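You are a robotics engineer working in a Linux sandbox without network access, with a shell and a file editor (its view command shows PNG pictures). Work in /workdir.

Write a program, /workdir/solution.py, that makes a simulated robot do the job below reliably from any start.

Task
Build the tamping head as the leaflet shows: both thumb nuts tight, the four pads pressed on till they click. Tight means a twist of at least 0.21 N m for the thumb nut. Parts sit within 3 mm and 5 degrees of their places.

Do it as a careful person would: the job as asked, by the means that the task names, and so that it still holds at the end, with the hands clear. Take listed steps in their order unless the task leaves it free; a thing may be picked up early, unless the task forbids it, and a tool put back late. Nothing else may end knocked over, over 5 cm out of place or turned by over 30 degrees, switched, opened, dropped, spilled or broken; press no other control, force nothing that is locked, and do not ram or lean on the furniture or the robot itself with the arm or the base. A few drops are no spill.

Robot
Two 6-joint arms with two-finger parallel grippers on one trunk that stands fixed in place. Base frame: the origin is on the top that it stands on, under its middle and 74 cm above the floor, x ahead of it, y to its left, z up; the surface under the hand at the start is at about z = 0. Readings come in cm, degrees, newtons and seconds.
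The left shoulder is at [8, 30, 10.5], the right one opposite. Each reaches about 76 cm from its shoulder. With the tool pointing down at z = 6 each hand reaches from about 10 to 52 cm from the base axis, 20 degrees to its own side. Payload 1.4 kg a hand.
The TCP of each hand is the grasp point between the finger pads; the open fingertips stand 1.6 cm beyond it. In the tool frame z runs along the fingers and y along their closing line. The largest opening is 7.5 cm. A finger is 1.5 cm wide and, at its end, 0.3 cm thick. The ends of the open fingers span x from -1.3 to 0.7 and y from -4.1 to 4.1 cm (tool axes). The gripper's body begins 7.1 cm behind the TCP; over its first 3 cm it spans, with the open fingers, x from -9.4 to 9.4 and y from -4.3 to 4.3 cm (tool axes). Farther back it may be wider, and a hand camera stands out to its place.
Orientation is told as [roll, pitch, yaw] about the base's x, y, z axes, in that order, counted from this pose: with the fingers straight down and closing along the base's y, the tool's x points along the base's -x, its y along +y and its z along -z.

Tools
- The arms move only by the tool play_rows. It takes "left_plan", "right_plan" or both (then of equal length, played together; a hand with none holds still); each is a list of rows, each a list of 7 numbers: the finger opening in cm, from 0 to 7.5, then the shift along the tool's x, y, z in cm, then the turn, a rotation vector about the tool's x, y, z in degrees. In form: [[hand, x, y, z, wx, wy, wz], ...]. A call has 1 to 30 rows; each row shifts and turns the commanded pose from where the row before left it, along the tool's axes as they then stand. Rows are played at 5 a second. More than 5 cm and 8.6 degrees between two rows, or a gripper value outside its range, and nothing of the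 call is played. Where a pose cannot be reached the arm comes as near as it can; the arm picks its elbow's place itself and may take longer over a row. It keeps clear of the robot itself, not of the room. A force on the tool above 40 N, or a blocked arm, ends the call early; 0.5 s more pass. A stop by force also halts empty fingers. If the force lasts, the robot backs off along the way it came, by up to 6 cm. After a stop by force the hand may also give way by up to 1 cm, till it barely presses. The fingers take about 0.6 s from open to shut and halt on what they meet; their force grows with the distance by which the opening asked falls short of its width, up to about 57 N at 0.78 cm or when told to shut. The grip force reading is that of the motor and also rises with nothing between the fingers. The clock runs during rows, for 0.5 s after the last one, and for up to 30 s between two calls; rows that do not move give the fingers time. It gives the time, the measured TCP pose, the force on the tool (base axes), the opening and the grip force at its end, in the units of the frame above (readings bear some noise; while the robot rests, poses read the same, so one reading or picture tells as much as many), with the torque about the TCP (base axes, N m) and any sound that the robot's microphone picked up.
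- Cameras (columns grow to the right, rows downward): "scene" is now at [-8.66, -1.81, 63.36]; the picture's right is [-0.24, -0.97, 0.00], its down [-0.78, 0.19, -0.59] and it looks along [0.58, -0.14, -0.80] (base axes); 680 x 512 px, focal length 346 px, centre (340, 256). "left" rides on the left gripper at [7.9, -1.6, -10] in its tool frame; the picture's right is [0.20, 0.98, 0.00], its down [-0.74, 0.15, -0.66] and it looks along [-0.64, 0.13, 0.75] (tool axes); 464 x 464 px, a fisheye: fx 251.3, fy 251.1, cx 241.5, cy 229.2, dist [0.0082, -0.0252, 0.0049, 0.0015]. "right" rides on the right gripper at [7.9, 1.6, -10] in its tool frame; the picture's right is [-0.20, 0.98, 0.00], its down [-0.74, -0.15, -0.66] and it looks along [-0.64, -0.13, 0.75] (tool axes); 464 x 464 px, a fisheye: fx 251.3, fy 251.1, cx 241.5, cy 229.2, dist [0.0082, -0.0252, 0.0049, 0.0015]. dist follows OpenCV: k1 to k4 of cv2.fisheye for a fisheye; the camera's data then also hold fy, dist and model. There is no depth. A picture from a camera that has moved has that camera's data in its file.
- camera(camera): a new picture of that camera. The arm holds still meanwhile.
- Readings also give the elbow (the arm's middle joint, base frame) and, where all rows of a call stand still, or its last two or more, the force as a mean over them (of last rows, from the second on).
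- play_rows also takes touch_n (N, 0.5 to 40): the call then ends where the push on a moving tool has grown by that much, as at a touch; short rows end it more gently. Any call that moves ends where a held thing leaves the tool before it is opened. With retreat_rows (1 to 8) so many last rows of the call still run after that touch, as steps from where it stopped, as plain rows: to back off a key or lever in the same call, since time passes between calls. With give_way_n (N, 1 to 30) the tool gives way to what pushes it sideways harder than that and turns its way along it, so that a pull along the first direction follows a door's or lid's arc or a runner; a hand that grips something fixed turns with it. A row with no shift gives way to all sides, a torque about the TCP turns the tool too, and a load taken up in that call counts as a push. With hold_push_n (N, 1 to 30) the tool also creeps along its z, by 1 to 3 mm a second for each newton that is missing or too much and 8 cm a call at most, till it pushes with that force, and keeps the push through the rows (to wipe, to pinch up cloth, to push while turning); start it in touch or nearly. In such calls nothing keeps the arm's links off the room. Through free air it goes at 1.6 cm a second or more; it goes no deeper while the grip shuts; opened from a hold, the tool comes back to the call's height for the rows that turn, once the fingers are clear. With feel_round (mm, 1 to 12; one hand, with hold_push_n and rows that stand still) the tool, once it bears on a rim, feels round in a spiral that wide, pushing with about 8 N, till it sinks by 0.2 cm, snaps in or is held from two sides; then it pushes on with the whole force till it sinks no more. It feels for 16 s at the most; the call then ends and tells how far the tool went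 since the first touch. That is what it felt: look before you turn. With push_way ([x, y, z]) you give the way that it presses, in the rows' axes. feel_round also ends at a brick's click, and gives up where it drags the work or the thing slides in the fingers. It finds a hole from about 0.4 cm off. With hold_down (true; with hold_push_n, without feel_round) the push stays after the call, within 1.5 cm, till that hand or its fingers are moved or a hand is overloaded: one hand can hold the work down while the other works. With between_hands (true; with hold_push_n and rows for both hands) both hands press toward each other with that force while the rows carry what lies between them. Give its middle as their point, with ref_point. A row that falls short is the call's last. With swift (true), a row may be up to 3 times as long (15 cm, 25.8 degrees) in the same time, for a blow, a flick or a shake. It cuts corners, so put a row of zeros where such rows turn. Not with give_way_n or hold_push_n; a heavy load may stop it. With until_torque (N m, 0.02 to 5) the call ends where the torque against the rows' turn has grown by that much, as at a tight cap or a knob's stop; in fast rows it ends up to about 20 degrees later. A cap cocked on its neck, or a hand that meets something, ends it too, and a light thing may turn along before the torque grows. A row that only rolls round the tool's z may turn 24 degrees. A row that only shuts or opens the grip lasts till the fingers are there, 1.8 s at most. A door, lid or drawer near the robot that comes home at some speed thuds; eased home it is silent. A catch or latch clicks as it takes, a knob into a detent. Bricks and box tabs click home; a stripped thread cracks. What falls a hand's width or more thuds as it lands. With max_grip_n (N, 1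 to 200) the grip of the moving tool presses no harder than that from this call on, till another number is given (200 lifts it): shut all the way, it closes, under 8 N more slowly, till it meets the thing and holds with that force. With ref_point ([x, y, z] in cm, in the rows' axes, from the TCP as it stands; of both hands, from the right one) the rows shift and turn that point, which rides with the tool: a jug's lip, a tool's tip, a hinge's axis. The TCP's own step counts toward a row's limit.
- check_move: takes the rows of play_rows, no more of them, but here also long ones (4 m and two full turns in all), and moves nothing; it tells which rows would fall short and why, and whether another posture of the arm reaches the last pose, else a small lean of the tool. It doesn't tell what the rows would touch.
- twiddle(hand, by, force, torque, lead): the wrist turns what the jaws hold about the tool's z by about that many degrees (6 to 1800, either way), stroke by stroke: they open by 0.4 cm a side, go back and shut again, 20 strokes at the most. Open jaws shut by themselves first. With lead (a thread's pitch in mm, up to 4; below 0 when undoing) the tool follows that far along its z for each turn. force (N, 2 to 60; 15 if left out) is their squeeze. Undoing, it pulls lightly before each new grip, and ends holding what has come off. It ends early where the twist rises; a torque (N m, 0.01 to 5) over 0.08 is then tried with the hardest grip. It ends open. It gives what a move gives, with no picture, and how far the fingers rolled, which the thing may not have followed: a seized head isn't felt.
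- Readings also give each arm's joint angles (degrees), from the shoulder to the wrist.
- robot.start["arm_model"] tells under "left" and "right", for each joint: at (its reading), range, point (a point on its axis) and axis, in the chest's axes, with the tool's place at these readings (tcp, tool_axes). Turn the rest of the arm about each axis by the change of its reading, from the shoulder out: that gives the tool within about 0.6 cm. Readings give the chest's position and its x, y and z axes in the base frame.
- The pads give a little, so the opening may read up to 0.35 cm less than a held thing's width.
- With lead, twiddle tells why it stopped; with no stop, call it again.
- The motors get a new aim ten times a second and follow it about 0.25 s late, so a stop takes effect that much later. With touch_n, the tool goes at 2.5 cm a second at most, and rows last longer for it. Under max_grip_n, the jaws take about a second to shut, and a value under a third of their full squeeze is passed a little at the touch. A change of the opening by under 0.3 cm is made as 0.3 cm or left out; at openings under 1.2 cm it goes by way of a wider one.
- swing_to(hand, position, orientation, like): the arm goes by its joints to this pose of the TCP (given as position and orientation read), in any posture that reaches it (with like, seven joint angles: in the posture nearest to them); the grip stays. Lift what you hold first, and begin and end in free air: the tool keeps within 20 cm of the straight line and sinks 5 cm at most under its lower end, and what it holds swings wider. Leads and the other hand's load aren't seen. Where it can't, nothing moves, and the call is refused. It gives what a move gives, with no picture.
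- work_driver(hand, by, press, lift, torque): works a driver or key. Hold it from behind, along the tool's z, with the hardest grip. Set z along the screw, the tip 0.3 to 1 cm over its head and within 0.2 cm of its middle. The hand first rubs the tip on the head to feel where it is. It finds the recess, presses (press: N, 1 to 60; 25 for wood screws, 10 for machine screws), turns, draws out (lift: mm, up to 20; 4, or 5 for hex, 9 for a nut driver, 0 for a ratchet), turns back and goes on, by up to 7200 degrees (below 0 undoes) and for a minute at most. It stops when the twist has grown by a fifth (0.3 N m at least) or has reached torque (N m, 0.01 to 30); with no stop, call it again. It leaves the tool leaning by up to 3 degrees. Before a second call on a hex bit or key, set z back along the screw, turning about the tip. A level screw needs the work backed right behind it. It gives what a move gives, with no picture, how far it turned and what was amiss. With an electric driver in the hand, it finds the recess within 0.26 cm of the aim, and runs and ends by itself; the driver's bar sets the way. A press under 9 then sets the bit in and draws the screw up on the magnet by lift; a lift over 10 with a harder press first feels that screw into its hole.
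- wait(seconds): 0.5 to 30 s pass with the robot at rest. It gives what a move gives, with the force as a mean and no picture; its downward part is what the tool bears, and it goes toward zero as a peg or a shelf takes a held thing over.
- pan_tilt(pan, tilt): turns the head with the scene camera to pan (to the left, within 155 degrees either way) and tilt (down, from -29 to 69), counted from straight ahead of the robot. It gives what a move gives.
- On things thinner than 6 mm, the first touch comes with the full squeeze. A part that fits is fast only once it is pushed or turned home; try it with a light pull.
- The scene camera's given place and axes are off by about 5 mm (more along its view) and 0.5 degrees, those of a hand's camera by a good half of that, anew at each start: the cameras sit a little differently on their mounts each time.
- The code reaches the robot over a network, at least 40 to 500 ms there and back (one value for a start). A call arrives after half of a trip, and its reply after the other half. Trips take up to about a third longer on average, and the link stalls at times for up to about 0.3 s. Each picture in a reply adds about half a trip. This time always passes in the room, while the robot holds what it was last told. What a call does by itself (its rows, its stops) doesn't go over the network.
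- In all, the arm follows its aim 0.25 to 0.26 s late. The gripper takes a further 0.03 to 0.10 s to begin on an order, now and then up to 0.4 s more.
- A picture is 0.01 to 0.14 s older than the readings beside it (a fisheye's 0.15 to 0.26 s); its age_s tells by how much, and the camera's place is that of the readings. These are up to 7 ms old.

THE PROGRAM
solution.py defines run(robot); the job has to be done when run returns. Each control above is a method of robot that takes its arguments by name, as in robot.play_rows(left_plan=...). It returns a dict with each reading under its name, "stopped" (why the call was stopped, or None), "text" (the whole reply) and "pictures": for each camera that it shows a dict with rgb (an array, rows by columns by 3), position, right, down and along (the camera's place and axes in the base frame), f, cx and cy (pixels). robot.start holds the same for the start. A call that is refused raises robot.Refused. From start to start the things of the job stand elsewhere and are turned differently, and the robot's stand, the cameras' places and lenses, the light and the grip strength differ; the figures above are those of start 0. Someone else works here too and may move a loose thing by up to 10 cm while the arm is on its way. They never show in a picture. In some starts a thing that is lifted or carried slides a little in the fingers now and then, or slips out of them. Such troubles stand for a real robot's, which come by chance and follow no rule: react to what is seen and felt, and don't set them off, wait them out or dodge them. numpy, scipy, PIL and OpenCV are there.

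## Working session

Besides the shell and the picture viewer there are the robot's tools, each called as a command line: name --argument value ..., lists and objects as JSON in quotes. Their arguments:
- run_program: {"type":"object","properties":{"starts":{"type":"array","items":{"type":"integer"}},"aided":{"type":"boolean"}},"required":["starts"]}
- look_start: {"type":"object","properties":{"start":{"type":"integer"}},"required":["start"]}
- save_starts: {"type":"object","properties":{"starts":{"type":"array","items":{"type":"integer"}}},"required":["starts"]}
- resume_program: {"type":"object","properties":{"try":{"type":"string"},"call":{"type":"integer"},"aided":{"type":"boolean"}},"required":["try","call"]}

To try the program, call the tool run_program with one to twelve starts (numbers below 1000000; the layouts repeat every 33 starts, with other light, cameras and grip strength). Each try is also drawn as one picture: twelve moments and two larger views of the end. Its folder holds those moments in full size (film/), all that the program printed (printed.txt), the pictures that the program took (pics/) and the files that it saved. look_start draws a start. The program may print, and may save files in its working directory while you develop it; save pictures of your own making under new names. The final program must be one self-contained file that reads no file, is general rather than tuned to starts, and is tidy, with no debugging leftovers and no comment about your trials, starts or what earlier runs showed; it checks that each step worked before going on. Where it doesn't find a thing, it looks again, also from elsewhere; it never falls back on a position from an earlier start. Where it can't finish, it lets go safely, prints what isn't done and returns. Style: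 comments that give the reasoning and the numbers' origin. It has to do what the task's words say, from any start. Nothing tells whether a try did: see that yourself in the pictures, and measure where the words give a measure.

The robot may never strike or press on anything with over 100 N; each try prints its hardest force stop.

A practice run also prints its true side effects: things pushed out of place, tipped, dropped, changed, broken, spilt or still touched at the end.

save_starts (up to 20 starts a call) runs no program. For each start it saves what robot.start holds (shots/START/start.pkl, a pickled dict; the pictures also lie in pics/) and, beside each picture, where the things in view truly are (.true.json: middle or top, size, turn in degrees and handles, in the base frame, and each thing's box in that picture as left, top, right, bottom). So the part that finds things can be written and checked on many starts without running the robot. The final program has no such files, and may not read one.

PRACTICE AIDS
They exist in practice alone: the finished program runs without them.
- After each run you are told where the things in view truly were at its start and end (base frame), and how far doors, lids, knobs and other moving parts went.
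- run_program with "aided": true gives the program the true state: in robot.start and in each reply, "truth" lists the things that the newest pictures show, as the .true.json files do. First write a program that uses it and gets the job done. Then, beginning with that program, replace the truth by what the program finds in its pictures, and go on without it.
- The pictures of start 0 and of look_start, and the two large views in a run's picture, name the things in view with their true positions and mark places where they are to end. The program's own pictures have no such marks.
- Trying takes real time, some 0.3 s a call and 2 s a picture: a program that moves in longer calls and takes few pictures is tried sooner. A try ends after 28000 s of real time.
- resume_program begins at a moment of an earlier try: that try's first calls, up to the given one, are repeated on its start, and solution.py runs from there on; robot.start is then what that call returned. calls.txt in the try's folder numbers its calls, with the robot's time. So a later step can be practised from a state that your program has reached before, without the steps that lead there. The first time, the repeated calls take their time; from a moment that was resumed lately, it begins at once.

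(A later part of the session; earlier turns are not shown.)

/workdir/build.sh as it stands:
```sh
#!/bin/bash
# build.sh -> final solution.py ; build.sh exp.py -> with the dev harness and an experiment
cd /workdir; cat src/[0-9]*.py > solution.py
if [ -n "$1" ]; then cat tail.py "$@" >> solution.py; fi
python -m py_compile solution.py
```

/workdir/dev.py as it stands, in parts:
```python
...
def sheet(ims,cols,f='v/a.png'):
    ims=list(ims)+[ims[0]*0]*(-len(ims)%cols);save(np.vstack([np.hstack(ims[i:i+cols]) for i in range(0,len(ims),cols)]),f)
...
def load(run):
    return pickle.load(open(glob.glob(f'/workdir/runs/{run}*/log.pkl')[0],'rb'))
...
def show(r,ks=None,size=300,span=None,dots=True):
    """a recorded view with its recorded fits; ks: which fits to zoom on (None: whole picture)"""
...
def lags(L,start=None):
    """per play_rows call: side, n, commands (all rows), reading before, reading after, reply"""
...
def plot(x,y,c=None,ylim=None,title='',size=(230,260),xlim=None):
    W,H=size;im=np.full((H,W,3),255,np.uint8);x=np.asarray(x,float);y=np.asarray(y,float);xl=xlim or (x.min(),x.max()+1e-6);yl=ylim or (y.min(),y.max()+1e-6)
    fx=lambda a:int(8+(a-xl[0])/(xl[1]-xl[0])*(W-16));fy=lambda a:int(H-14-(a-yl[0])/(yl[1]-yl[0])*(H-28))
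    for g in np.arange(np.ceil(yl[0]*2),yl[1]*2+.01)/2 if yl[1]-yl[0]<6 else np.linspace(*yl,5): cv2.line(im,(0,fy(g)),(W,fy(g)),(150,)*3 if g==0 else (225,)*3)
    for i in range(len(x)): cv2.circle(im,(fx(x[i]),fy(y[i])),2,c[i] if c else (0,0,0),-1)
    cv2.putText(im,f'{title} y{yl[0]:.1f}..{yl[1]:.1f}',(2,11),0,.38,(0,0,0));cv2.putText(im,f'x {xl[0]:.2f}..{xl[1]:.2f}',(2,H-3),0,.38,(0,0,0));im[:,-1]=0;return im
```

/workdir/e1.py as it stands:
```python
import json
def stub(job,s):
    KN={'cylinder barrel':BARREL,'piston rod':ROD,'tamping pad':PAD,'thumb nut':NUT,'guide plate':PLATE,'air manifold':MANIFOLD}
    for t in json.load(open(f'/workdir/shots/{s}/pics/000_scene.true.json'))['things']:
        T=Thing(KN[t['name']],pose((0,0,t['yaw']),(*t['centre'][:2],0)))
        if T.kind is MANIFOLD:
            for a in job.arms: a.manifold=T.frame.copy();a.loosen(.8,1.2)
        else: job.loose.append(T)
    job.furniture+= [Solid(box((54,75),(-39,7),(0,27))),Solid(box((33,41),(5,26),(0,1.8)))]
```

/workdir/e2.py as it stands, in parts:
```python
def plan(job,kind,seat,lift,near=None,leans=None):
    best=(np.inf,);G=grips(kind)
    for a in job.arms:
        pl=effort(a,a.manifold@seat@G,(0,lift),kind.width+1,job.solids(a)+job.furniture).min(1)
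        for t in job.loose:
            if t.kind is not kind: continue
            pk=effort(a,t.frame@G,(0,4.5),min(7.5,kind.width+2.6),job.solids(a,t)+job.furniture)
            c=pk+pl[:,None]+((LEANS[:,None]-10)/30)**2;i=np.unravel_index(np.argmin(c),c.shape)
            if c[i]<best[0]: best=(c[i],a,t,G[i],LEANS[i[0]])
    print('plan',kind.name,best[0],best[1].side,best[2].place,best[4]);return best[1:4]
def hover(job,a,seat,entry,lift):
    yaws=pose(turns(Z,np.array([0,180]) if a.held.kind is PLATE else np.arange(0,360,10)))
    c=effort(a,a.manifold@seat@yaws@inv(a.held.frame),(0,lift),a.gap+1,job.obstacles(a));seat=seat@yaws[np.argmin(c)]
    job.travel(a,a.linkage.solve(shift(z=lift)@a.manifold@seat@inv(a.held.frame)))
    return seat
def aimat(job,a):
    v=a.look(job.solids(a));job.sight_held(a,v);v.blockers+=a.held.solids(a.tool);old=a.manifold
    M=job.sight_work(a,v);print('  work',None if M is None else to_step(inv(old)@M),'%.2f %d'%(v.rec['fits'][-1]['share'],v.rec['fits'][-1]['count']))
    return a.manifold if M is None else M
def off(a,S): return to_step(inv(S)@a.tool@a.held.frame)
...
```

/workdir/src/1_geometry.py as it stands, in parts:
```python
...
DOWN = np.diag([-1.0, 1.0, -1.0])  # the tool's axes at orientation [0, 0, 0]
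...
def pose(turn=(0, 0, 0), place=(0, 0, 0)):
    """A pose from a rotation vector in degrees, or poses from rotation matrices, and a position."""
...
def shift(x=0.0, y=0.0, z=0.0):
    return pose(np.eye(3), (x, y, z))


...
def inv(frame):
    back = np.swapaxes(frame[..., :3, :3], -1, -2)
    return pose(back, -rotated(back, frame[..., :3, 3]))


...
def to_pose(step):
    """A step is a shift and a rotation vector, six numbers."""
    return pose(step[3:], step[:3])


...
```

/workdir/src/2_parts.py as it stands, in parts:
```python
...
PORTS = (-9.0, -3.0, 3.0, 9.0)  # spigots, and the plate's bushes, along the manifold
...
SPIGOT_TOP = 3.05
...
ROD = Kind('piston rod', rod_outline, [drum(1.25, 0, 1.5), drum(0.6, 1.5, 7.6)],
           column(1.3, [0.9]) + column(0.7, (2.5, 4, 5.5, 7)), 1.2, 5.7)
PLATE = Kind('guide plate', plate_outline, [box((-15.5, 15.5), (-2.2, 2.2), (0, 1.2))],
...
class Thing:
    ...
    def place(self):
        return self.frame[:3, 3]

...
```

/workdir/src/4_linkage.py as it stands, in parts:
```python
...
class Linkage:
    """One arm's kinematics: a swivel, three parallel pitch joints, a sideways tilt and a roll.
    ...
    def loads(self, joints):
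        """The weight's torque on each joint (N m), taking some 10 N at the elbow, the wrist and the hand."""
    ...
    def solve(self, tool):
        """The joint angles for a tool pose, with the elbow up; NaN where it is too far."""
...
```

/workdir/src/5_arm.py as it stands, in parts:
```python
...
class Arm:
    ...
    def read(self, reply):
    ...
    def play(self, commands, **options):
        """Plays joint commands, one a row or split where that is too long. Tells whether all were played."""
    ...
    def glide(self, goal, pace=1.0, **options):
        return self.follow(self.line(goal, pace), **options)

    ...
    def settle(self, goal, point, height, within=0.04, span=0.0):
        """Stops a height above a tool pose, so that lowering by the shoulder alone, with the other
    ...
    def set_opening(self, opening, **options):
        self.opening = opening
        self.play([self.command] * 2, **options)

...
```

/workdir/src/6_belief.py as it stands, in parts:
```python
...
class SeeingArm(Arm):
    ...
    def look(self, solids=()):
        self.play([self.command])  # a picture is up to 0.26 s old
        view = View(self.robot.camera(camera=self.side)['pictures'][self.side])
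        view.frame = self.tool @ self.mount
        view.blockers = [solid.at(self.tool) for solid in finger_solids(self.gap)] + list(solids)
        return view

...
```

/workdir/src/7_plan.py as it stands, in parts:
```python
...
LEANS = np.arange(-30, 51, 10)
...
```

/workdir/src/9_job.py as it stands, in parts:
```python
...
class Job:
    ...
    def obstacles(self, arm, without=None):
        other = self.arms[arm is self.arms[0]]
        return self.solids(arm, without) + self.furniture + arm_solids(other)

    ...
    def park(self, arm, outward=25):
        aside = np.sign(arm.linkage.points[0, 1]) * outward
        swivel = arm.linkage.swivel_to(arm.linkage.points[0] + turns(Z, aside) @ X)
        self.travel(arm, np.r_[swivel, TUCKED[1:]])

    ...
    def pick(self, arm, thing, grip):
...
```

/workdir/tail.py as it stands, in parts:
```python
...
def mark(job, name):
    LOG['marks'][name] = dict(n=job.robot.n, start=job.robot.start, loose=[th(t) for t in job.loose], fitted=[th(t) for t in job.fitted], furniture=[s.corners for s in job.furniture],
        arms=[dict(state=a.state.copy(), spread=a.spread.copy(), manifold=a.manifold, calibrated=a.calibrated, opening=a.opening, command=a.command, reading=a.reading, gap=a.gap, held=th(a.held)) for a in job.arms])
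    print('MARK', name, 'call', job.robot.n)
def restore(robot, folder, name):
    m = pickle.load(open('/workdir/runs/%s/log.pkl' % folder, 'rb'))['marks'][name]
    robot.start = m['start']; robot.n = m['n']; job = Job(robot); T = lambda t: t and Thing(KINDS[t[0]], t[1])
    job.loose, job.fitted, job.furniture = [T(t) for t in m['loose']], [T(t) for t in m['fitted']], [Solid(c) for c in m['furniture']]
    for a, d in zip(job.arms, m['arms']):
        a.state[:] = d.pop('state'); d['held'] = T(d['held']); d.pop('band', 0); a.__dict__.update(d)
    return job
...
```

resume_program --try "014_start0" --call 238

```text
start 0: the program ran to its end; ended at 625 s after 52 calls; force stops 0; side effects: th piston2 is still touched; picture: runs/015_start0/film.png
truly, at the start (base frame, cm): air manifold middle [32.7, -12.9, 5.0], turned -88.0 degrees; cylinder barrel middle [27.3, 13.0, 2.5], turned 71.0 degrees; piston rod middle [46.0, -6.0, 3.8], turned -93.0 degrees; cylinder barrel middle [24.7, 20.1, 2.5], turned -67.0 degrees; piston rod middle [59.8, 10.8, 3.8], turned -145.0 degrees; cylinder barrel middle [47.6, -0.9, 2.5], turned -129.0 degrees; piston rod middle [19.9, 14.7, 3.8], turned -167.0 degrees; cylinder barrel middle [54.3, 17.6, 2.5], turned -174.0 degrees; piston rod middle [47.6, 6.5, 3.8], turned -158.0 degrees; guide plate middle [19.9, -17.8, 0.6], turned -110.0 degrees; tamping pad middle [47.4, -44.7, 1.3], turned 23.0 degrees; tamping pad middle [34.1, -49.2, 1.3], turned -152.0 degrees; tamping pad middle [47.4, -20.1, 1.3], turned -72.0 degrees; tamping pad middle [24.1, -38.0, 1.3], turned 120.0 degrees; thumb nut middle [38.9, -32.8, 0.9], turned 21.0 degrees; thumb nut middle [43.2, -12.7, 0.9], turned 131.0 degrees
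truly, at the end (base frame, cm): air manifold middle [32.7, -12.9, 5.0], turned -88.0 degrees; cylinder barrel middle [32.4, -3.9, 4.9], turned 40.0 degrees; piston rod middle [46.0, -6.0, 3.8], turned -93.0 degrees; cylinder barrel middle [32.8, -15.9, 4.9], turned -98.0 degrees; piston rod middle [59.8, 10.8, 3.8], turned -145.0 degrees; cylinder barrel middle [33.0, -21.9, 4.9], turned -17.0 degrees; piston rod middle [32.4, -3.9, 6.8], turned 161.0 degrees; cylinder barrel middle [32.6, -9.9, 4.9], turned 131.0 degrees; piston rod middle [47.6, 6.5, 3.8], turned -158.0 degrees; guide plate middle [19.9, -17.8, 0.6], turned -110.0 degrees; tamping pad middle [47.4, -20.1, 1.3], turned -72.0 degrees; tamping pad middle [24.1, -38.0, 1.3], turned 120.0 degrees; thumb nut middle [38.9, -32.8, 0.9], turned 21.0 degrees; thumb nut middle [43.2, -12.7, 0.9], turned 131.0 degrees; piston holder middle [41.0, 17.0, 0.8], turned -90.0 degrees; leaflet middle [63.1, -15.8, 13.3], turned -89.0 degrees
plan piston rod 4.976200854830917 right [19.9 14.7  0. ] 20
  pick miss True [-0.03 -0.03  0.09 -0.04  0.03 -0.09] [0.01 0.03 0.09]
  gap 1.09 47.0 [-0.04 -0.02  0.07  0.07 -0.02 -0.09]
  held [ 0.    0.07  0.02 -0.33  0.27  0.04] 0.90 47 sd [0.03 0.03 0.06 0.61 0.42 0.46]
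  held [-0.    0.02  0.02 -0.2   0.16  0.01] 0.90 46 sd [0.03 0.04 0.06 0.58 0.41 0.46]
  work [ 0.09  0.17  0.04  0.11 -0.13 -0.15] 0.88 98
settle False 11 [ 0.    0.07  5.   -0.7   0.48  0.18]
  held [-0.01  0.    0.01 -0.25  0.17  0.02] 0.90 46 sd [0.03 0.03 0.06 0.61 0.41 0.46]
  work [ 0.05  0.07  0.04  0.08 -0.05 -0.1 ] 0.78 85
settle True 6 [-0.02 -0.04  5.03 -1.06  0.66  0.32]
MARK rodover call 278
lower [ 0.14  0.32  3.51  1.24 -0.63  0.29]
press 3 [ 0.2   0.27  3.31  1.35 -0.56  0.53] [0.2, 0.1, 3.3]
press 6 [ 0.24  0.14  2.27  1.98 -0.86  0.61] [1.9, 1.1, 3.2]
press 9 [ 0.2   0.21  0.79  3.11 -1.52  0.51] [0.0, -1.4, 3.1]
down [ 0.04  0.13  0.08  0.27  0.01 -0.14] [2.2, 1.9, 2.2]
press 4 [ 0.19  0.08  0.07  0.28 -0.03  0.06] [1.0, 0.0, 6.5]
press 8 [ 0.11  0.19 -0.02  0.35 -0.11 -0.21] [-0.2, -1.8, 10.1]
press 12 [ 0.24  0.16 -0.06  0.46 -0.11  0.06] [0.6, 0.6, 15.1]
MARK rodin call 290
calls 290 real 133
```

```bash
cd /workdir && cat > t.py <<'E'
from dev import *
L=load('015')
V=L['views'];print([(r['n'],len(r['fits'])) for r in V])
sheet([show(r,size=380) for r in V[-3:]],3)
for c in lags(L,load('014')['marks']['done4']['start']): pass
for n,k,kw,r in L['calls'][-14:]:
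    if k=='play_rows': print(n,len(kw['right_plan']),r['right_joint angles'],r['right_position'])
E
python t.py
```

```text
[(242, 1), (246, 1), (255, 1), (259, 2), (272, 2), (284, 0), (290, 0)]
277 6 [45.9, 11.9, 0.0, 85.9, 60.2, 92.1, -0.7] [32.51, -3.56, 14.98]
278 6 [46.0, 12.0, 0.0, 86.1, 60.2, 92.0, -0.7] [32.4, -3.57, 14.87]
279 10 [45.9, 14.0, 0.0, 86.6, 60.3, 91.9, -0.7] [32.38, -3.65, 13.35]
280 7 [46.1, 14.1, 0.0, 86.9, 59.9, 91.9, -0.7] [32.32, -3.57, 13.14]
281 7 [46.2, 15.2, 0.0, 88.0, 58.6, 92.0, -0.7] [32.38, -3.37, 12.09]
282 7 [46.2, 16.7, 0.0, 89.3, 57.1, 91.9, -0.7] [32.44, -3.28, 10.6]
283 1 [46.2, 16.7, 0.0, 89.3, 57.1, 91.9, -0.7] [32.45, -3.29, 10.58]
285 10 [46.2, 13.2, 0.0, 95.6, 50.9, 92.3, -0.2] [32.38, -3.5, 10.0]
286 7 [46.3, 13.2, 0.0, 95.7, 50.9, 92.2, -0.2] [32.29, -3.47, 9.91]
287 7 [46.2, 13.3, 0.0, 95.7, 50.9, 92.1, -0.2] [32.26, -3.51, 9.81]
288 7 [46.3, 13.3, 0.0, 95.8, 50.9, 92.1, -0.2] [32.21, -3.49, 9.77]
289 1 [46.3, 13.3, 0.0, 95.8, 50.9, 92.1, -0.2] [32.21, -3.49, 9.77]
```

View /workdir/v/a.png

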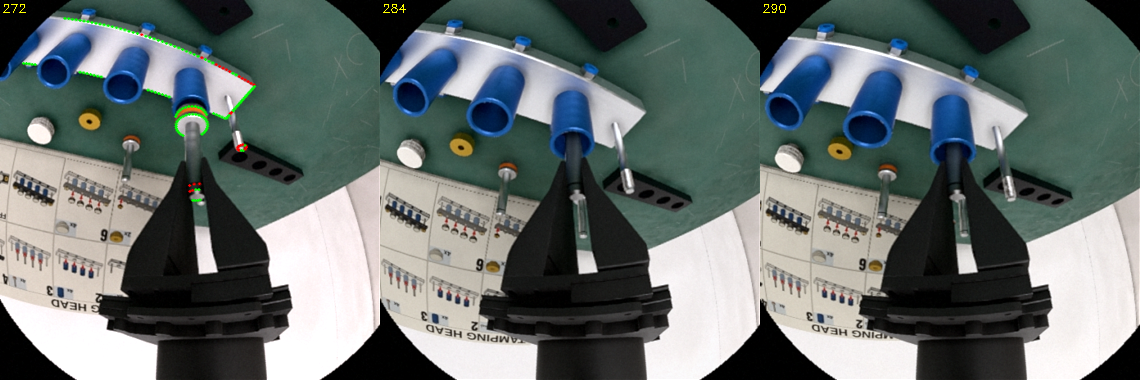

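```bash
cd /workdir && cat > e3.py <<'E'
def probe(job,a,S,entry,offs,hov=.8):
    tip=a.held.place
    for o in offs:
        n=job.robot.n;ok=a.settle(shift(*o,entry)@S@inv(a.held.frame),tip,hov,within=.1);o1=off(a,S)
        a.glide(shift(*o,entry-.8)@S@inv(a.held.frame),.2);print('probe',o,job.robot.n-n,o1[:3],'->',off(a,S),a.reply[a.side+'_contact_force'])
        a.play([a.reading]*2);a.glide(shift(z=entry+hov)@S@inv(a.held.frame),.5)
def leave(job,a,seat):
    kind=a.held.kind
    a.set_opening(kind.width+1.2);a.held=None;job.fitted.append(Thing(kind,seat))
    a.glide(shift(z=3)@a.tool)
def fetch(job,kind,seat,entry):
    a,t,g=plan(job,kind,seat,entry+1.6)
    o=job.arms[a is job.arms[0]]
    if o.reading[1]>-50: job.park(o)
    job.pick(a,t,g);return a,hover(job,a,seat,entry,entry+1.6)
def main(robot):
    job=restore(robot,'015_start0','rodin');a=job.arms[1];leave(job,a,shift(PORTS[0],0,SPIGOT_TOP))
    for k in (1,2,3):
        seat=shift(PORTS[k],0,SPIGOT_TOP);entry=4.35
        try: a,seat=fetch(job,ROD,seat,entry)
        except Exception as e:
            print('no plan',e);break
        S=aimat(job,a)@seat;tip=a.held.place
        if k==1: probe(job,a,S,entry,[(.2,0),(-.2,0),(0,.2),(0,-.2),(.35,0),(-.35,0),(0,.35),(0,-.35)])
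        a.glide(shift(z=entry+.8)@S@inv(a.held.frame),.5);print('over',off(a,S))
        a.glide(shift(z=-.1)@S@inv(a.held.frame),.3);print('down',off(a,S),a.reply[a.side+'_contact_force'])
        leave(job,a,seat);a.look();mark(job,'rod%d'%k)
E
./build.sh e1.py e2.py e3.py
```

```text
(no output)
```

resume_program --try "015_start0" --call 290

```text
start 0: the program ran to its end; ended at 701 s after 29 calls; force stops 1, the hardest at 41 N; side effects: th piston3 is still touched; th piston3 does not stay where it was left; picture: runs/016_start0/film.png
truly, at the start (base frame, cm): air manifold middle [32.7, -12.9, 5.0], turned -88.0 degrees; cylinder barrel middle [27.3, 13.0, 2.5], turned 71.0 degrees; piston rod middle [46.0, -6.0, 3.8], turned -93.0 degrees; cylinder barrel middle [24.7, 20.1, 2.5], turned -67.0 degrees; piston rod middle [59.8, 10.8, 3.8], turned -145.0 degrees; cylinder barrel middle [47.6, -0.9, 2.5], turned -129.0 degrees; piston rod middle [19.9, 14.7, 3.8], turned -167.0 degrees; cylinder barrel middle [54.3, 17.6, 2.5], turned -174.0 degrees; piston rod middle [47.6, 6.5, 3.8], turned -158.0 degrees; guide plate middle [19.9, -17.8, 0.6], turned -110.0 degrees; tamping pad middle [47.4, -44.7, 1.3], turned 23.0 degrees; tamping pad middle [34.1, -49.2, 1.3], turned -152.0 degrees; tamping pad middle [47.4, -20.1, 1.3], turned -72.0 degrees; tamping pad middle [24.1, -38.0, 1.3], turned 120.0 degrees; thumb nut middle [38.9, -32.8, 0.9], turned 21.0 degrees; thumb nut middle [43.2, -12.7, 0.9], turned 131.0 degrees
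truly, at the end (base frame, cm): air manifold middle [32.7, -12.9, 5.0], turned -88.0 degrees; cylinder barrel middle [32.4, -3.9, 4.9], turned 40.0 degrees; piston rod middle [46.0, -6.0, 3.8], turned -93.0 degrees; cylinder barrel middle [32.8, -15.9, 4.9], turned -98.0 degrees; piston rod middle [59.8, 10.8, 3.8], turned -145.0 degrees; cylinder barrel middle [33.0, -21.9, 4.9], turned -17.0 degrees; piston rod middle [32.4, -4.0, 6.8], turned 161.0 degrees; cylinder barrel middle [32.6, -9.9, 4.9], turned 131.0 degrees; piston rod middle [32.5, -8.4, 12.3], turned -63.0 degrees; guide plate middle [19.9, -17.8, 0.6], turned -110.0 degrees; tamping pad middle [47.4, -44.7, 1.3], turned 23.0 degrees; tamping pad middle [34.1, -49.2, 1.3], turned -152.0 degrees; tamping pad middle [47.4, -20.1, 1.3], turned -72.0 degrees; tamping pad middle [24.1, -38.0, 1.3], turned 120.0 degrees; thumb nut middle [38.9, -32.8, 0.9], turned 21.0 degrees; thumb nut middle [43.2, -12.7, 0.9], turned 131.0 degrees
plan piston rod 6.7407262522422275 left [47.6  6.5  0. ] -30
  pick miss True [ 0.09 -0.18 -0.07 -0.22  0.5  -0.21] [-0.19  0.1  -0.07]
  gap 1.09 47.5 [ 0.14 -0.24 -0.46 -0.51  0.17 -0.16]
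  held [-0.02  0.03 -0.1   0.43 -0.06 -0.  ] 0.80 33 sd [0.03 0.03 0.15 0.35 0.29 0.45]
  held [ 0.03  0.04 -0.01  0.23 -0.18  0.  ] 0.62 26 sd [0.03 0.03 0.16 0.34 0.29 0.45]
  work [ 0.05  0.1  -0.06  0.11 -0.04 -0.02] 0.86 155
Traceback (most recent call last):
  File "solution.py", line 1146, in run
    try: main(robot)
         ~~~~^^^^^^^
  File "solution.py", line 1223, in main
    if k==1: probe(job,a,S,entry,[(.2,0),(-.2,0),(0,.2),(0,-.2),(.35,0),(-.35,0),(0,.35),(0,-.35)])
             ~~~~~^^^^^^^^^^^^^^^^^^^^^^^^^^^^^^^^^^^^^^^^^^^^^^^^^^^^^^^^^^^^^^^^^^^^^^^^^^^^^^^^^
  File "solution.py", line 1203, in probe
    n=job.robot.n;ok=a.settle(shift(*o,entry)@S@inv(a.held.frame),tip,hov,within=.1);o1=off(a,S)
                     ~~~~~~~~^^^^^^^^^^^^^^^^^^^^^^^^^^^^^^^^^^^^^^^^^^^^^^^^^^^^^^^
  File "solution.py", line 727, in settle
    raise Trouble('a place is out of reach')
<run_path>.Trouble: a place is out of reach

calls 319 real 87
```

```bash
cd /workdir && cat > t.py <<'E'
from dev import *
L=load('016')
V=L['views'];print([(r['n'],len(r['fits'])) for r in V])
sheet([show(r,size=300) for r in V[-4:]],4)
for n,k,kw,r in L['calls']:
    if k=='play_rows' and 'left_plan' in kw: print(n,len(kw['left_plan']),r['left_joint angles'],r['left_position'],r['stopped'],r['left_contact_force'])
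print(load('014')['marks']['done4']['start']['arm_model']['left']['range'])
E
python t.py
```

```text
[(298, 1), (304, 1), (313, 1), (319, 2)]
295 30 [-0.8, -1.9, 0.0, 88.4, 73.2, 73.7, 60.0] [36.98, 22.11, 22.75] None [-3.5, 0.8, -4.2]
296 25 [14.9, 40.0, 0.0, 62.4, 72.0, 60.4, 99.7] [48.21, 6.39, 11.79] None [-3.7, 1.4, -0.3]
297 1 [14.9, 40.0, 0.0, 62.4, 72.0, 60.4, 99.8] [48.21, 6.38, 11.79] None [-3.9, 1.1, 0.0]
299 8 [14.5, 38.9, 0.0, 73.4, 61.9, 60.4, 99.6] [47.74, 6.8, 7.73] None [3.1, -1.5, -0.5]
300 6 [14.4, 38.9, 0.0, 72.5, 62.3, 60.6, 99.2] [48.01, 6.88, 8.13] None [-1.6, 0.0, -2.5]
301 6 [14.3, 38.9, 0.0, 72.5, 62.3, 60.5, 99.1] [47.99, 6.93, 8.14] None [6.7, -2.1, 0.8]
302 6 [14.3, 38.9, 0.0, 73.0, 62.1, 60.5, 99.1] [47.88, 6.95, 7.94] None [6.5, -1.9, 1.6]
303 1 [14.3, 38.8, 0.0, 73.1, 62.1, 60.5, 99.1] [47.87, 6.96, 7.92] None [5.2, -2.5, 0.7]
305 6 [14.3, 38.8, 0.0, 73.4, 61.8, 60.5, 99.1] [47.83, 6.94, 7.81] None [5.4, -1.7, 0.1]
306 6 [14.3, 38.8, 0.0, 72.5, 62.2, 60.0, 99.1] [48.09, 6.83, 8.35] None [-2.6, -1.0, -2.9]
307 6 [14.3, 38.8, 0.0, 72.7, 62.3, 60.2, 99.1] [47.95, 6.9, 8.17] None [3.2, -0.8, -0.6]
308 6 [14.3, 38.8, 0.0, 72.8, 62.3, 60.4, 99.0] [47.96, 6.95, 8.15] None [3.1, -0.9, 1.1]
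309 9 [14.2, 39.8, 0.0, 74.0, 61.5, 60.4, 98.9] [47.66, 7.06, 6.79] None [-2.4, 0.3, 1.4]
310 2 [14.2, 40.3, 0.0, 74.0, 61.5, 60.5, 98.8] [47.63, 7.08, 6.41] None [-7.0, 0.3, -0.7]
311 4 [14.2, 40.3, 0.0, 74.0, 61.5, 60.5, 98.8] [47.64, 7.08, 6.41] None [-7.9, 1.0, -0.1]
312 1 [14.2, 40.3, 0.0, 73.9, 61.6, 60.5, 98.8] [47.64, 7.08, 6.41] None [-7.2, 0.6, -0.5]
314 8 [14.2, 39.7, 0.0, 66.0, 70.4, 60.9, 98.8] [47.77, 7.15, 10.25] None [1.2, -0.4, -2.8]
315 30 [27.5, 12.0, 0.0, 81.0, 69.2, 72.7, 37.2] [34.32, 6.83, 18.56] None [4.7, -1.0, 1.7]
316 30 [51.0, 5.8, 0.0, 83.4, 63.3, 93.4, -72.8] [34.49, 3.0, 21.45] None [3.6, -3.2, 2.1]
317 26 [65.9, 15.6, 0.0, 91.6, 48.7, 106.9, -117.1] [32.27, -7.74, 14.97] None [0.5, 0.3, 2.0]
318 1 [65.9, 15.6, 0.0, 91.7, 48.5, 106.9, -117.1] [32.28, -7.78, 14.96] None [0.3, -0.3, 2.3]
[[-148.0, 173.0], [-88.0, 118.0], [0.0, 0.0], [2.0, 175.0], [-88.0, 88.0], [2.0, 178.0], [-118.0, 118.0]]
```

View /workdir/v/a.png

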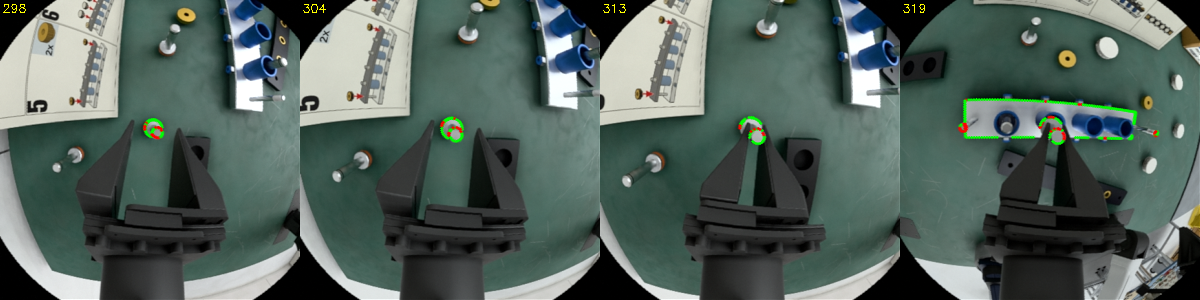

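```bash
cd /workdir && cat > t.py <<'E'
from dev import *
L=load('016')
for n,k,kw,r in L['calls'][:5]:
    print(n,k,[ (a,len(b)) for a,b in kw.items() if 'plan' in a],r['right_joint angles'],r['right_position'],r['stopped'],r['right_contact_force'],r['right_finger_gap'])
print([ (n,r['stopped']) for n,k,kw,r in L['calls'] if r.get('stopped')])
E
python t.py; grep -v "play_rows$\|camera$" runs/016_start0/calls.txt | head; head -5 runs/016_start0/printed.txt; cat runs/016_start0/printed.txt | grep -i "stop\|force"
```

```text
291 play_rows [('right_plan', 2)] [46.2, 13.7, 0.0, 96.1, 51.0, 92.3, -0.2] [32.11, -3.72, 9.37] stopped in row 1 (right hand): the force on the tool passed its limit at 41 N (the readings are from after the stop); the commanded pose is now the measured one [0.7, 0.3, 3.9] 2.38
292 play_rows [('right_plan', 7)] [46.2, 13.7, 0.0, 89.4, 58.2, 92.3, -0.2] [32.07, -3.76, 12.29] None [-1.2, -1.0, -3.1] 2.38
293 play_rows [('right_plan', 30)] [-4.2, -40.6, 0.0, 111.6, 70.8, 91.5, -3.3] [23.29, -31.97, 22.58] None [1.7, 2.9, 2.8] 2.38
294 play_rows [('right_plan', 14)] [-23.9, -59.2, 0.0, 121.2, 74.9, 91.3, -4.2] [16.1, -35.25, 20.27] None [0.4, 0.8, 2.1] 2.38
295 play_rows [('left_plan', 30)] [-24.0, -59.3, 0.0, 121.3, 74.9, 91.1, -4.2] [16.1, -35.22, 20.23] None [1.5, 1.6, 1.2] 2.38
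[(291, 'stopped in row 1 (right hand): the force on the tool passed its limit at 41 N (the readings are from after the stop); the commanded pose is now the measured one')]
1 0.9 s swing_to
4 12.2 s swing_to
plan piston rod 6.7407262522422275 left [47.6  6.5  0. ] -30
  pick miss True [ 0.09 -0.18 -0.07 -0.22  0.5  -0.21] [-0.19  0.1  -0.07]
  gap 1.09 47.5 [ 0.14 -0.24 -0.46 -0.51  0.17 -0.16]
  held [-0.02  0.03 -0.1   0.43 -0.06 -0.  ] 0.80 33 sd [0.03 0.03 0.15 0.35 0.29 0.45]
  held [ 0.03  0.04 -0.01  0.23 -0.18  0.  ] 0.62 26 sd [0.03 0.03 0.16 0.34 0.29 0.45]
```

```bash
cd /workdir && sed -i 's/column(0.7, (2.5, 4, 5.5, 7)), 1.2, 5.7)/column(0.7, (2.5, 4, 5.5, 7)), 1.2, 6.1)/' src/2_parts.py && python - <<'E'
s=open('e3.py').read()
s=s.replace("job.arms[1];leave","job.arms[1];a.play([a.reading]*3);leave")
open('e3.py','w').write(s)
s=open('e2.py').read()
s=s.replace("job.obstacles(a));seat=seat@yaws[np.argmin(c)]","job.obstacles(a));seat=seat@yaws[np.argmin(c)];print('hover cost',c.min())")
s=s.replace("c=pk+pl[:,None]+((LEANS[:,None]-10)/30)**2","c=pk+pl[:,None]+((LEANS[:,None]-10)/20)**2")
open('e2.py','w').write(s)
E
./build.sh e1.py e2.py e3.py
```

```text
(no output)
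```

resume_program --try "015_start0" --call 290

```text
start 0: the program ran to its end; ended at 940 s after 152 calls; force stops 0; side effects: th piston1 is still touched; picture: runs/017_start0/film.png
truly, at the start (base frame, cm): air manifold middle [32.7, -12.9, 5.0], turned -88.0 degrees; cylinder barrel middle [27.3, 13.0, 2.5], turned 71.0 degrees; piston rod middle [46.0, -6.0, 3.8], turned -93.0 degrees; cylinder barrel middle [24.7, 20.1, 2.5], turned -67.0 degrees; piston rod middle [59.8, 10.8, 3.8], turned -145.0 degrees; cylinder barrel middle [47.6, -0.9, 2.5], turned -129.0 degrees; piston rod middle [19.9, 14.7, 3.8], turned -167.0 degrees; cylinder barrel middle [54.3, 17.6, 2.5], turned -174.0 degrees; piston rod middle [47.6, 6.5, 3.8], turned -158.0 degrees; guide plate middle [19.9, -17.8, 0.6], turned -110.0 degrees; tamping pad middle [47.4, -44.7, 1.3], turned 23.0 degrees; tamping pad middle [34.1, -49.2, 1.3], turned -152.0 degrees; tamping pad middle [47.4, -20.1, 1.3], turned -72.0 degrees; tamping pad middle [24.1, -38.0, 1.3], turned 120.0 degrees; thumb nut middle [38.9, -32.8, 0.9], turned 21.0 degrees; thumb nut middle [43.2, -12.7, 0.9], turned 131.0 degrees
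truly, at the end (base frame, cm): air manifold middle [32.7, -12.9, 5.0], turned -88.0 degrees; cylinder barrel middle [32.4, -3.9, 4.9], turned 40.0 degrees; piston rod middle [32.7, -9.9, 6.8], turned -59.0 degrees; cylinder barrel middle [33.2, -17.6, 5.3], turned -103.0 degrees; piston rod middle [17.0, 27.8, 17.3], turned -90.0 degrees; cylinder barrel middle [33.0, -22.1, 5.0], turned -18.0 degrees; piston rod middle [32.4, -3.9, 6.8], turned 161.0 degrees; cylinder barrel middle [32.7, -9.9, 4.9], turned 134.0 degrees; piston rod middle [33.3, -19.0, 10.5], turned 160.0 degrees; guide plate middle [19.9, -17.8, 0.6], turned -110.0 degrees; tamping pad middle [47.4, -44.7, 1.3], turned 23.0 degrees; tamping pad middle [34.1, -49.2, 1.3], turned -152.0 degrees; tamping pad middle [47.4, -20.1, 1.3], turned -72.0 degrees; tamping pad middle [24.1, -38.0, 1.3], turned 120.0 degrees; thumb nut middle [38.9, -32.8, 0.9], turned 21.0 degrees; thumb nut middle [43.2, -12.7, 0.9], turned 131.0 degrees
] 0.87 109
probe (0.2, 0) 7 [0.08 0.32 5.21] -> [ 0.06 -0.15  3.4  -0.8   0.15 -0.01] [-0.9, 0.2, 1.5]
probe (-0.2, 0) 5 [-0.03 -0.07  5.  ] -> [-0.07 -0.36  3.53 -0.15 -0.36 -0.17] [-0.3, -0.2, 0.8]
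probe (0, 0.2) 3 [-0.2   0.13  5.12] -> [-0.15 -0.25  3.35 -0.74 -0.09 -0.03] [-0.5, 1.3, 1.2]
probe (0, -0.2) 3 [ 0.21 -0.04  5.28] -> [ 0.15 -0.4   3.46 -0.19 -0.16  0.3 ] [-0.7, 0.7, 1.4]
probe (0.35, 0) 8 [0.28 0.38 5.15] -> [ 0.2  -0.11  3.36 -0.85 -0.05  0.12] [-1.0, -0.2, 1.0]
probe (-0.35, 0) 5 [-0.14 -0.24  5.24] -> [-0.16 -0.49  4.57  0.74 -0.16  0.07] [-1.1, 0.5, 12.0]
probe (0, 0.35) 6 [-0.28  0.24  5.08] -> [-0.29  0.59  4.09  1.47  0.01 -0.08] [-1.3, -1.6, 3.8]
probe (0, -0.35) 4 [ 0.35 -0.1   5.12] -> [ 0.31 -0.45  4.55  0.66  0.18  0.43] [-1.1, -1.5, 10.4]
over [ 0.04 -0.32  4.9  -0.54 -0.08 -0.16]
down [-0.24  1.16  0.59  2.71  0.4   0.41] [-1.7, -0.8, 3.9]
MARK rod1 call 380
plan piston rod 3.3404758232996805 left [47.6  6.5  0. ] 30
  pick miss True [ 0.02  0.07  0.06 -0.27  0.23  0.06] [-0.   -0.1   0.06]
  gap 1.09 47.8 [-0.13  0.27 -0.12 -0.28  0.19  0.06]
  held [ 0.1  -0.08  0.17 -0.93 -1.13  0.01] 0.88 44 sd [0.05 0.04 0.06 0.61 0.68 0.45]
hover cost 4.418468826072109
  held [ 0.04 -0.01  0.03 -0.05 -0.11  0.01] 0.90 46 sd [0.04 0.03 0.05 0.59 0.66 0.44]
  work [-0.02 -0.09  0.01 -0.08 -0.03 -0.13] 0.89 76
over [ 0.4   0.07  4.67 -0.62 -0.72 -0.23]
down [-1.8   2.79  3.91  6.44  5.43 -0.98] [1.7, -6.2, 6.4]
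MARK rod2 call 409
plan piston rod 7.129251597959186 left [59.8 10.8  0. ] 50
  pick miss True [ 0.06 -0.06 -0.06 -0.31  0.29 -0.15] [-0.09 -0.03 -0.06]
  gap 1.09 49.0 [ 0.08 -0.09 -0.35 -0.53  0.14 -0.08]
  held [-0.05  0.05  0.06  1.58 -0.02 -0.05] 0.86 43 sd [0.02 0.1  0.04 0.99 0.37 0.43]
hover cost inf
  held [ 0.02  0.06 -0.02  0.64 -0.1   0.01] 0.82 41 sd [0.02 0.09 0.03 1.01 0.38 0.43]
  work [-0.06 -0.04 -0.22 -0.13  0.15  0.08] 0.78 97
Traceback (most recent call last):
  File "solution.py", line 1146, in run
    try: main(robot)
         ~~~~^^^^^^^
  File "solution.py", line 1224, in main
    a.glide(shift(z=entry+.8)@S@inv(a.held.frame),.5);print('over',off(a,S))
    ~~~~~~~^^^^^^^^^^^^^^^^^^^^^^^^^^^^^^^^^^^^^^^^^^
  File "solution.py", line 707, in glide
    return self.follow(self.line(goal, pace), **options)
                       ~~~~~~~~~^^^^^^^^^^^^
  File "solution.py", line 703, in line
    raise Trouble('a straight move is out of reach')
<run_path>.Trouble: a straight move is out of reach

calls 442 real 388
```

```bash
cd /workdir && cat > t.py <<'E'
from dev import *
st=load('014')['marks']['done4']['start']
L=load('017')
K={h:Linkage(st,h) for h in('left','right')}
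rd=lambda r,h:pose(Rotation.from_euler('xyz',r[h+'_orientation'],degrees=True).as_matrix()@DOWN,r[h+'_position'])
m=load('015')['marks']['rodin']
C={h:K[h].place(a['command']) for h,a in zip(('left','right'),m['arms'])};Q={h:a['reading'] for h,a in zip(('left','right'),m['arms'])}
for n,k,kw,r in L['calls']:
    if k!='play_rows': continue
    h='left' if 'left_plan' in kw else 'right';c0=K[h].solve(C[h])
    for row in kw[h+'_plan']: C[h]=C[h]@to_pose(np.array(row[1:]))
    q=K[h].solve(rd(r,h));c=K[h].solve(C[h])
    if 318<=n<=336 or 372<=n<=380 or 400<=n<=409: print(n,h[0],len(kw[h+'_plan']),'dq',q-Q[h],'lag',c-q,'load',K[h].loads(q)[1:4].round(1),r['stopped'] or '')
    Q[h]=q
E
python t.py
```

```text
318 r 6 dq [-0.65 -1.58  3.63 -3.68 -0.11 -0.31] lag [-0.45 -1.42  0.9  -1.38 -0.74 -0.59] load [5.7 5.7 0.6] 
319 r 6 dq [ 0.06 -0.66  0.06 -1.08  0.36 -0.1 ] lag [-0.51 -1.31  0.84 -1.14  0.33 -0.48] load [5.7 5.7 0.7] 
320 r 6 dq [-0.05 -0.1  -0.    0.73 -0.19  0.  ] lag [-0.47 -1.21  0.84 -0.07 -0.49 -0.49] load [5.7 5.7 0.7] 
321 r 6 dq [-0.23 -0.04  0.1  -0.06 -0.14 -0.3 ] lag [-0.24 -1.18  0.74 -0.89 -0.46 -0.19] load [5.6 5.7 0.7] 
322 r 6 dq [ 0.07  0.11 -0.11 -0.18 -0.14 -0.01] lag [-0.3  -1.28  0.84 -1.28 -0.71 -0.17] load [5.7 5.7 0.7] 
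323 r 6 dq [ 0.02 -0.05  0.1  -0.53 -0.17  0.06] lag [-0.33 -1.24  0.75 -1.04 -0.71 -0.23] load [5.7 5.7 0.7] 
324 r 13 dq [-0.05  1.94  1.69 -0.95 -0.14  0.42] lag [-0.28  0.66  0.91 -1.12 -0.57  0.38] load [5.9 5.7 0.6] 
325 r 2 dq [ 0.02 -0.01 -0.03  0.03  0.07 -0.07] lag [-0.02  0.01  0.03 -0.03 -0.07  0.07] load [5.9 5.7 0.6] 
326 r 8 dq [ 0.74 -0.11 -3.62  3.26  0.58  0.34] lag [ 0.12 -1.31 -0.64  0.3   0.4   0.32] load [5.9 5.7 0.6] 
327 r 5 dq [ 0.16 -1.38  2.5  -1.63  0.05  0.09] lag [ 0.19 -1.82  0.92 -1.    0.34  0.44] load [5.7 5.7 0.6] 
328 r 6 dq [ 0.32 -1.55  0.18 -0.36  0.07  0.13] lag [-0.13 -1.24  0.74 -1.07  0.27  0.32] load [5.5 5.7 0.7] 
329 r 6 dq [-0.52  0.86  0.2  -0.12 -0.28 -0.08] lag [-0.49  0.52  0.54 -1.19 -0.5   0.39] load [5.6 5.7 0.7] 
330 r 6 dq [-0.07  0.18 -0.46  0.    0.54 -0.05] lag [-0.42  0.35 -0.63 -1.19  0.36  0.44] load [5.6 5.7 0.7] 
331 r 12 dq [ 0.1   0.91  2.17 -1.63 -0.14  0.28] lag [-0.58  1.06  0.67 -0.7  -1.04  0.16] load [5.7 5.7 0.6] 
332 r 2 dq [ 0.12  0.    0.09 -0.11  0.07 -0.07] lag [-0.12 -0.   -0.09  0.11 -0.07  0.07] load [5.7 5.7 0.6] 
333 r 8 dq [-0.33  0.86 -4.56  4.34 -0.42 -0.52] lag [-0.6   0.68 -0.76 -0.21 -0.77 -0.48] load [5.8 5.6 0.6] 
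334 r 6 dq [ 0.04 -1.03  1.63 -1.81  0.07  0.39] lag [-0.35 -1.44  1.04 -1.31 -0.73  0.43] load [5.7 5.7 0.6] 
335 r 6 dq [ 0.03 -0.55  0.17 -0.72 -0.09  0.18] lag [-0.37 -1.47  0.86 -1.23 -0.74  0.25] load [5.7 5.7 0.7] 
336 r 12 dq [-0.03  1.6   2.06 -1.45 -0.05 -0.25] lag [-0.34  0.79  0.65 -0.95 -0.58 -0.52] load [5.9 5.7 0.6] 
372 r 12 dq [-0.06  0.2   1.1  -0.34 -0.29  0.06] lag [-0.22  2.18  1.66 -1.96 -0.53  0.88] load [5.6 5.7 0.6] 
373 r 2 dq [ 0.05 -0.09 -0.08  0.06  0.1   0.05] lag [-0.05  0.09  0.08 -0.06 -0.1  -0.05] load [5.6 5.7 0.6] 
374 r 6 dq [ 0.93  1.83 -2.86  2.18  0.7   0.86] lag [ 0.27  1.03 -1.42  0.51  0.44  0.46] load [5.8 5.6 0.6] 
375 r 5 dq [ 0.02  0.04  0.01  0.08 -0.2   0.19] lag [ 0.26  0.99 -1.43  0.42 -0.64  0.27] load [5.8 5.6 0.6] 
376 r 21 dq [  0.05  -0.19  10.84 -13.88  -0.33  -0.56] lag [ 0.21  1.58  1.05  1.28 -0.32 -0.19] load [5.8 5.7 0.7] 
377 r 2 dq [-0.02  0.78  0.24  0.7  -0.01 -0.05] lag [ 0.23  0.79  0.82  0.58 -0.31 -0.15] load [5.9 5.7 0.7] 
378 r 7 dq [-0.04 -0.93 -5.84  6.65  0.03 -0.12] lag [ 0.26 -0.61 -1.38  0.68 -0.58 -0.34] load [5.8 5.7 0.7] 
379 r 1 dq [ 0.01  0.01 -0.06  0.05  0.01  0.01] lag [ 0.25 -0.62 -1.32  0.64 -0.58 -0.35] load [5.8 5.7 0.7] 
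400 l 30 dq [ 30.05  13.48 -36.14  19.29  -4.93  -9.02] lag [-0.03 -0.13  0.85 -1.23 -0.62 -0.59] load [10.9  5.6  0.9] 
401 l 6 dq [ 0.06  3.96 -4.01  0.05 -0.02 -0.04] lag [-0.09 -0.07  2.12 -1.61 -0.59 -0.56] load [11.3  5.6  0.9] 
402 l 1 dq [ 0.01 -0.02  0.1  -0.09  0.    0.  ] lag [-0.1  -0.05  2.01 -1.53 -0.6  -0.56] load [11.3  5.6  0.9] 
404 l 7 dq [-0.32 -2.53  7.35 -3.62 -0.1   0.03] lag [-0.63 -1.98  1.06 -1.11 -0.58 -0.55] load [11.2  5.7  0.8] 
405 l 20 dq [  0.01  -5.77  15.77 -19.21  -1.1    0.02] lag [-0.64  0.69  2.68  3.81  0.52 -0.57] load [11.   6.1  1.1] 
406 l 2 dq [-0.2  -0.05  1.41  2.97  0.05 -0.07] lag [-0.44  0.74  1.27  0.84  0.47 -0.5 ] load [10.8  6.   1. ] 
407 l 7 dq [ -0.07   1.93 -10.27   7.76   0.16  -0.  ] lag [-0.37  1.03 -0.15  0.71  0.4  -0.49] load [11.   5.9  1. ] 
408 l 1 dq [-0.03  0.3   0.04 -0.04 -0.04 -0.01] lag [-0.35  0.73 -0.19  0.76  0.43 -0.49] load [11.   5.9  1. ] 
```

```bash
cd /workdir && cat >> dev.py <<'E'
def lagrows(L,start,m=None):
    """(side,n,joint,direction,lag,load) for joints that ended a call moving"""
    K={h:Linkage(start,h) for h in('left','right')};out=[]
    rd=lambda r,h:pose(Rotation.from_euler('xyz',r[h+'_orientation'],degrees=True).as_matrix()@DOWN,r[h+'_position'])
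    C={h:K[h].place(a['command']) for h,a in zip(('left','right'),m['arms'])} if m else {};Q={h:a['reading'] for h,a in zip(('left','right'),m['arms'])} if m else {}
    for n,k,kw,r in L['calls']:
        if k=='swing_to': h=kw['hand'];C[h]=pose(Rotation.from_euler('xyz',kw['orientation'],degrees=True).as_matrix()@DOWN,kw['position']);Q[h]=K[h].solve(rd(r,h))
        if k!='play_rows': continue
        h='left' if 'left_plan' in kw else 'right'
        if h not in C: continue
        cs=[C[h]]
        for row in kw[h+'_plan']: C[h]=C[h]@to_pose(np.array(row[1:]));cs.append(C[h])
        cs=K[h].solve(np.array(cs));q=K[h].solve(rd(r,h))
        if 'now the measured' in r['text']: C[h]=rd(r,h)
        elif 'out of reach' not in r['text']:
            for j in range(6):
                d=np.diff(cs[:,j]);d=d[:-4] if j==1 and len(d)>4 else d;d=d[abs(d)>.02]
                if len(d) and abs(q[j]-Q[h][j])>.5 and (np.sign(d[-3:])==np.sign(q[j]-Q[h][j])).all(): out.append((h=='right',n,j,np.sign(d[-1]),cs[-1,j]-q[j],K[h].loads(q)[j],abs(d[-1]),len(cs)-1))
        Q[h]=q
    return np.array(out,float)
E
cat > t.py <<'E'
from dev import *
S=lambda s:pickle.load(open(f'shots/{s}/start.pkl','rb'))
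D0=np.vstack([lagrows(load('010'),S(0)),lagrows(load('014'),S(0),load('011')['marks']['cal']),lagrows(load('015'),S(0),load('014')['marks']['done4']),lagrows(load('017'),S(0),load('015')['marks']['rodin'])])
ims=[]
for side in(0,1):
  for j in range(6):
    d=D0[(D0[:,0]==side)&(D0[:,2]==j)]
    ims.append(plot(d[:,5] if 0<j<5 else d[:,1],d[:,4],[(220,0,0) if a>0 else (0,0,220) for a in d[:,3]],(-2.5,2),f'{side} J{j+1}',(200,220)))
sheet(ims,6)
E
python t.py
```

```text
(no output)
```

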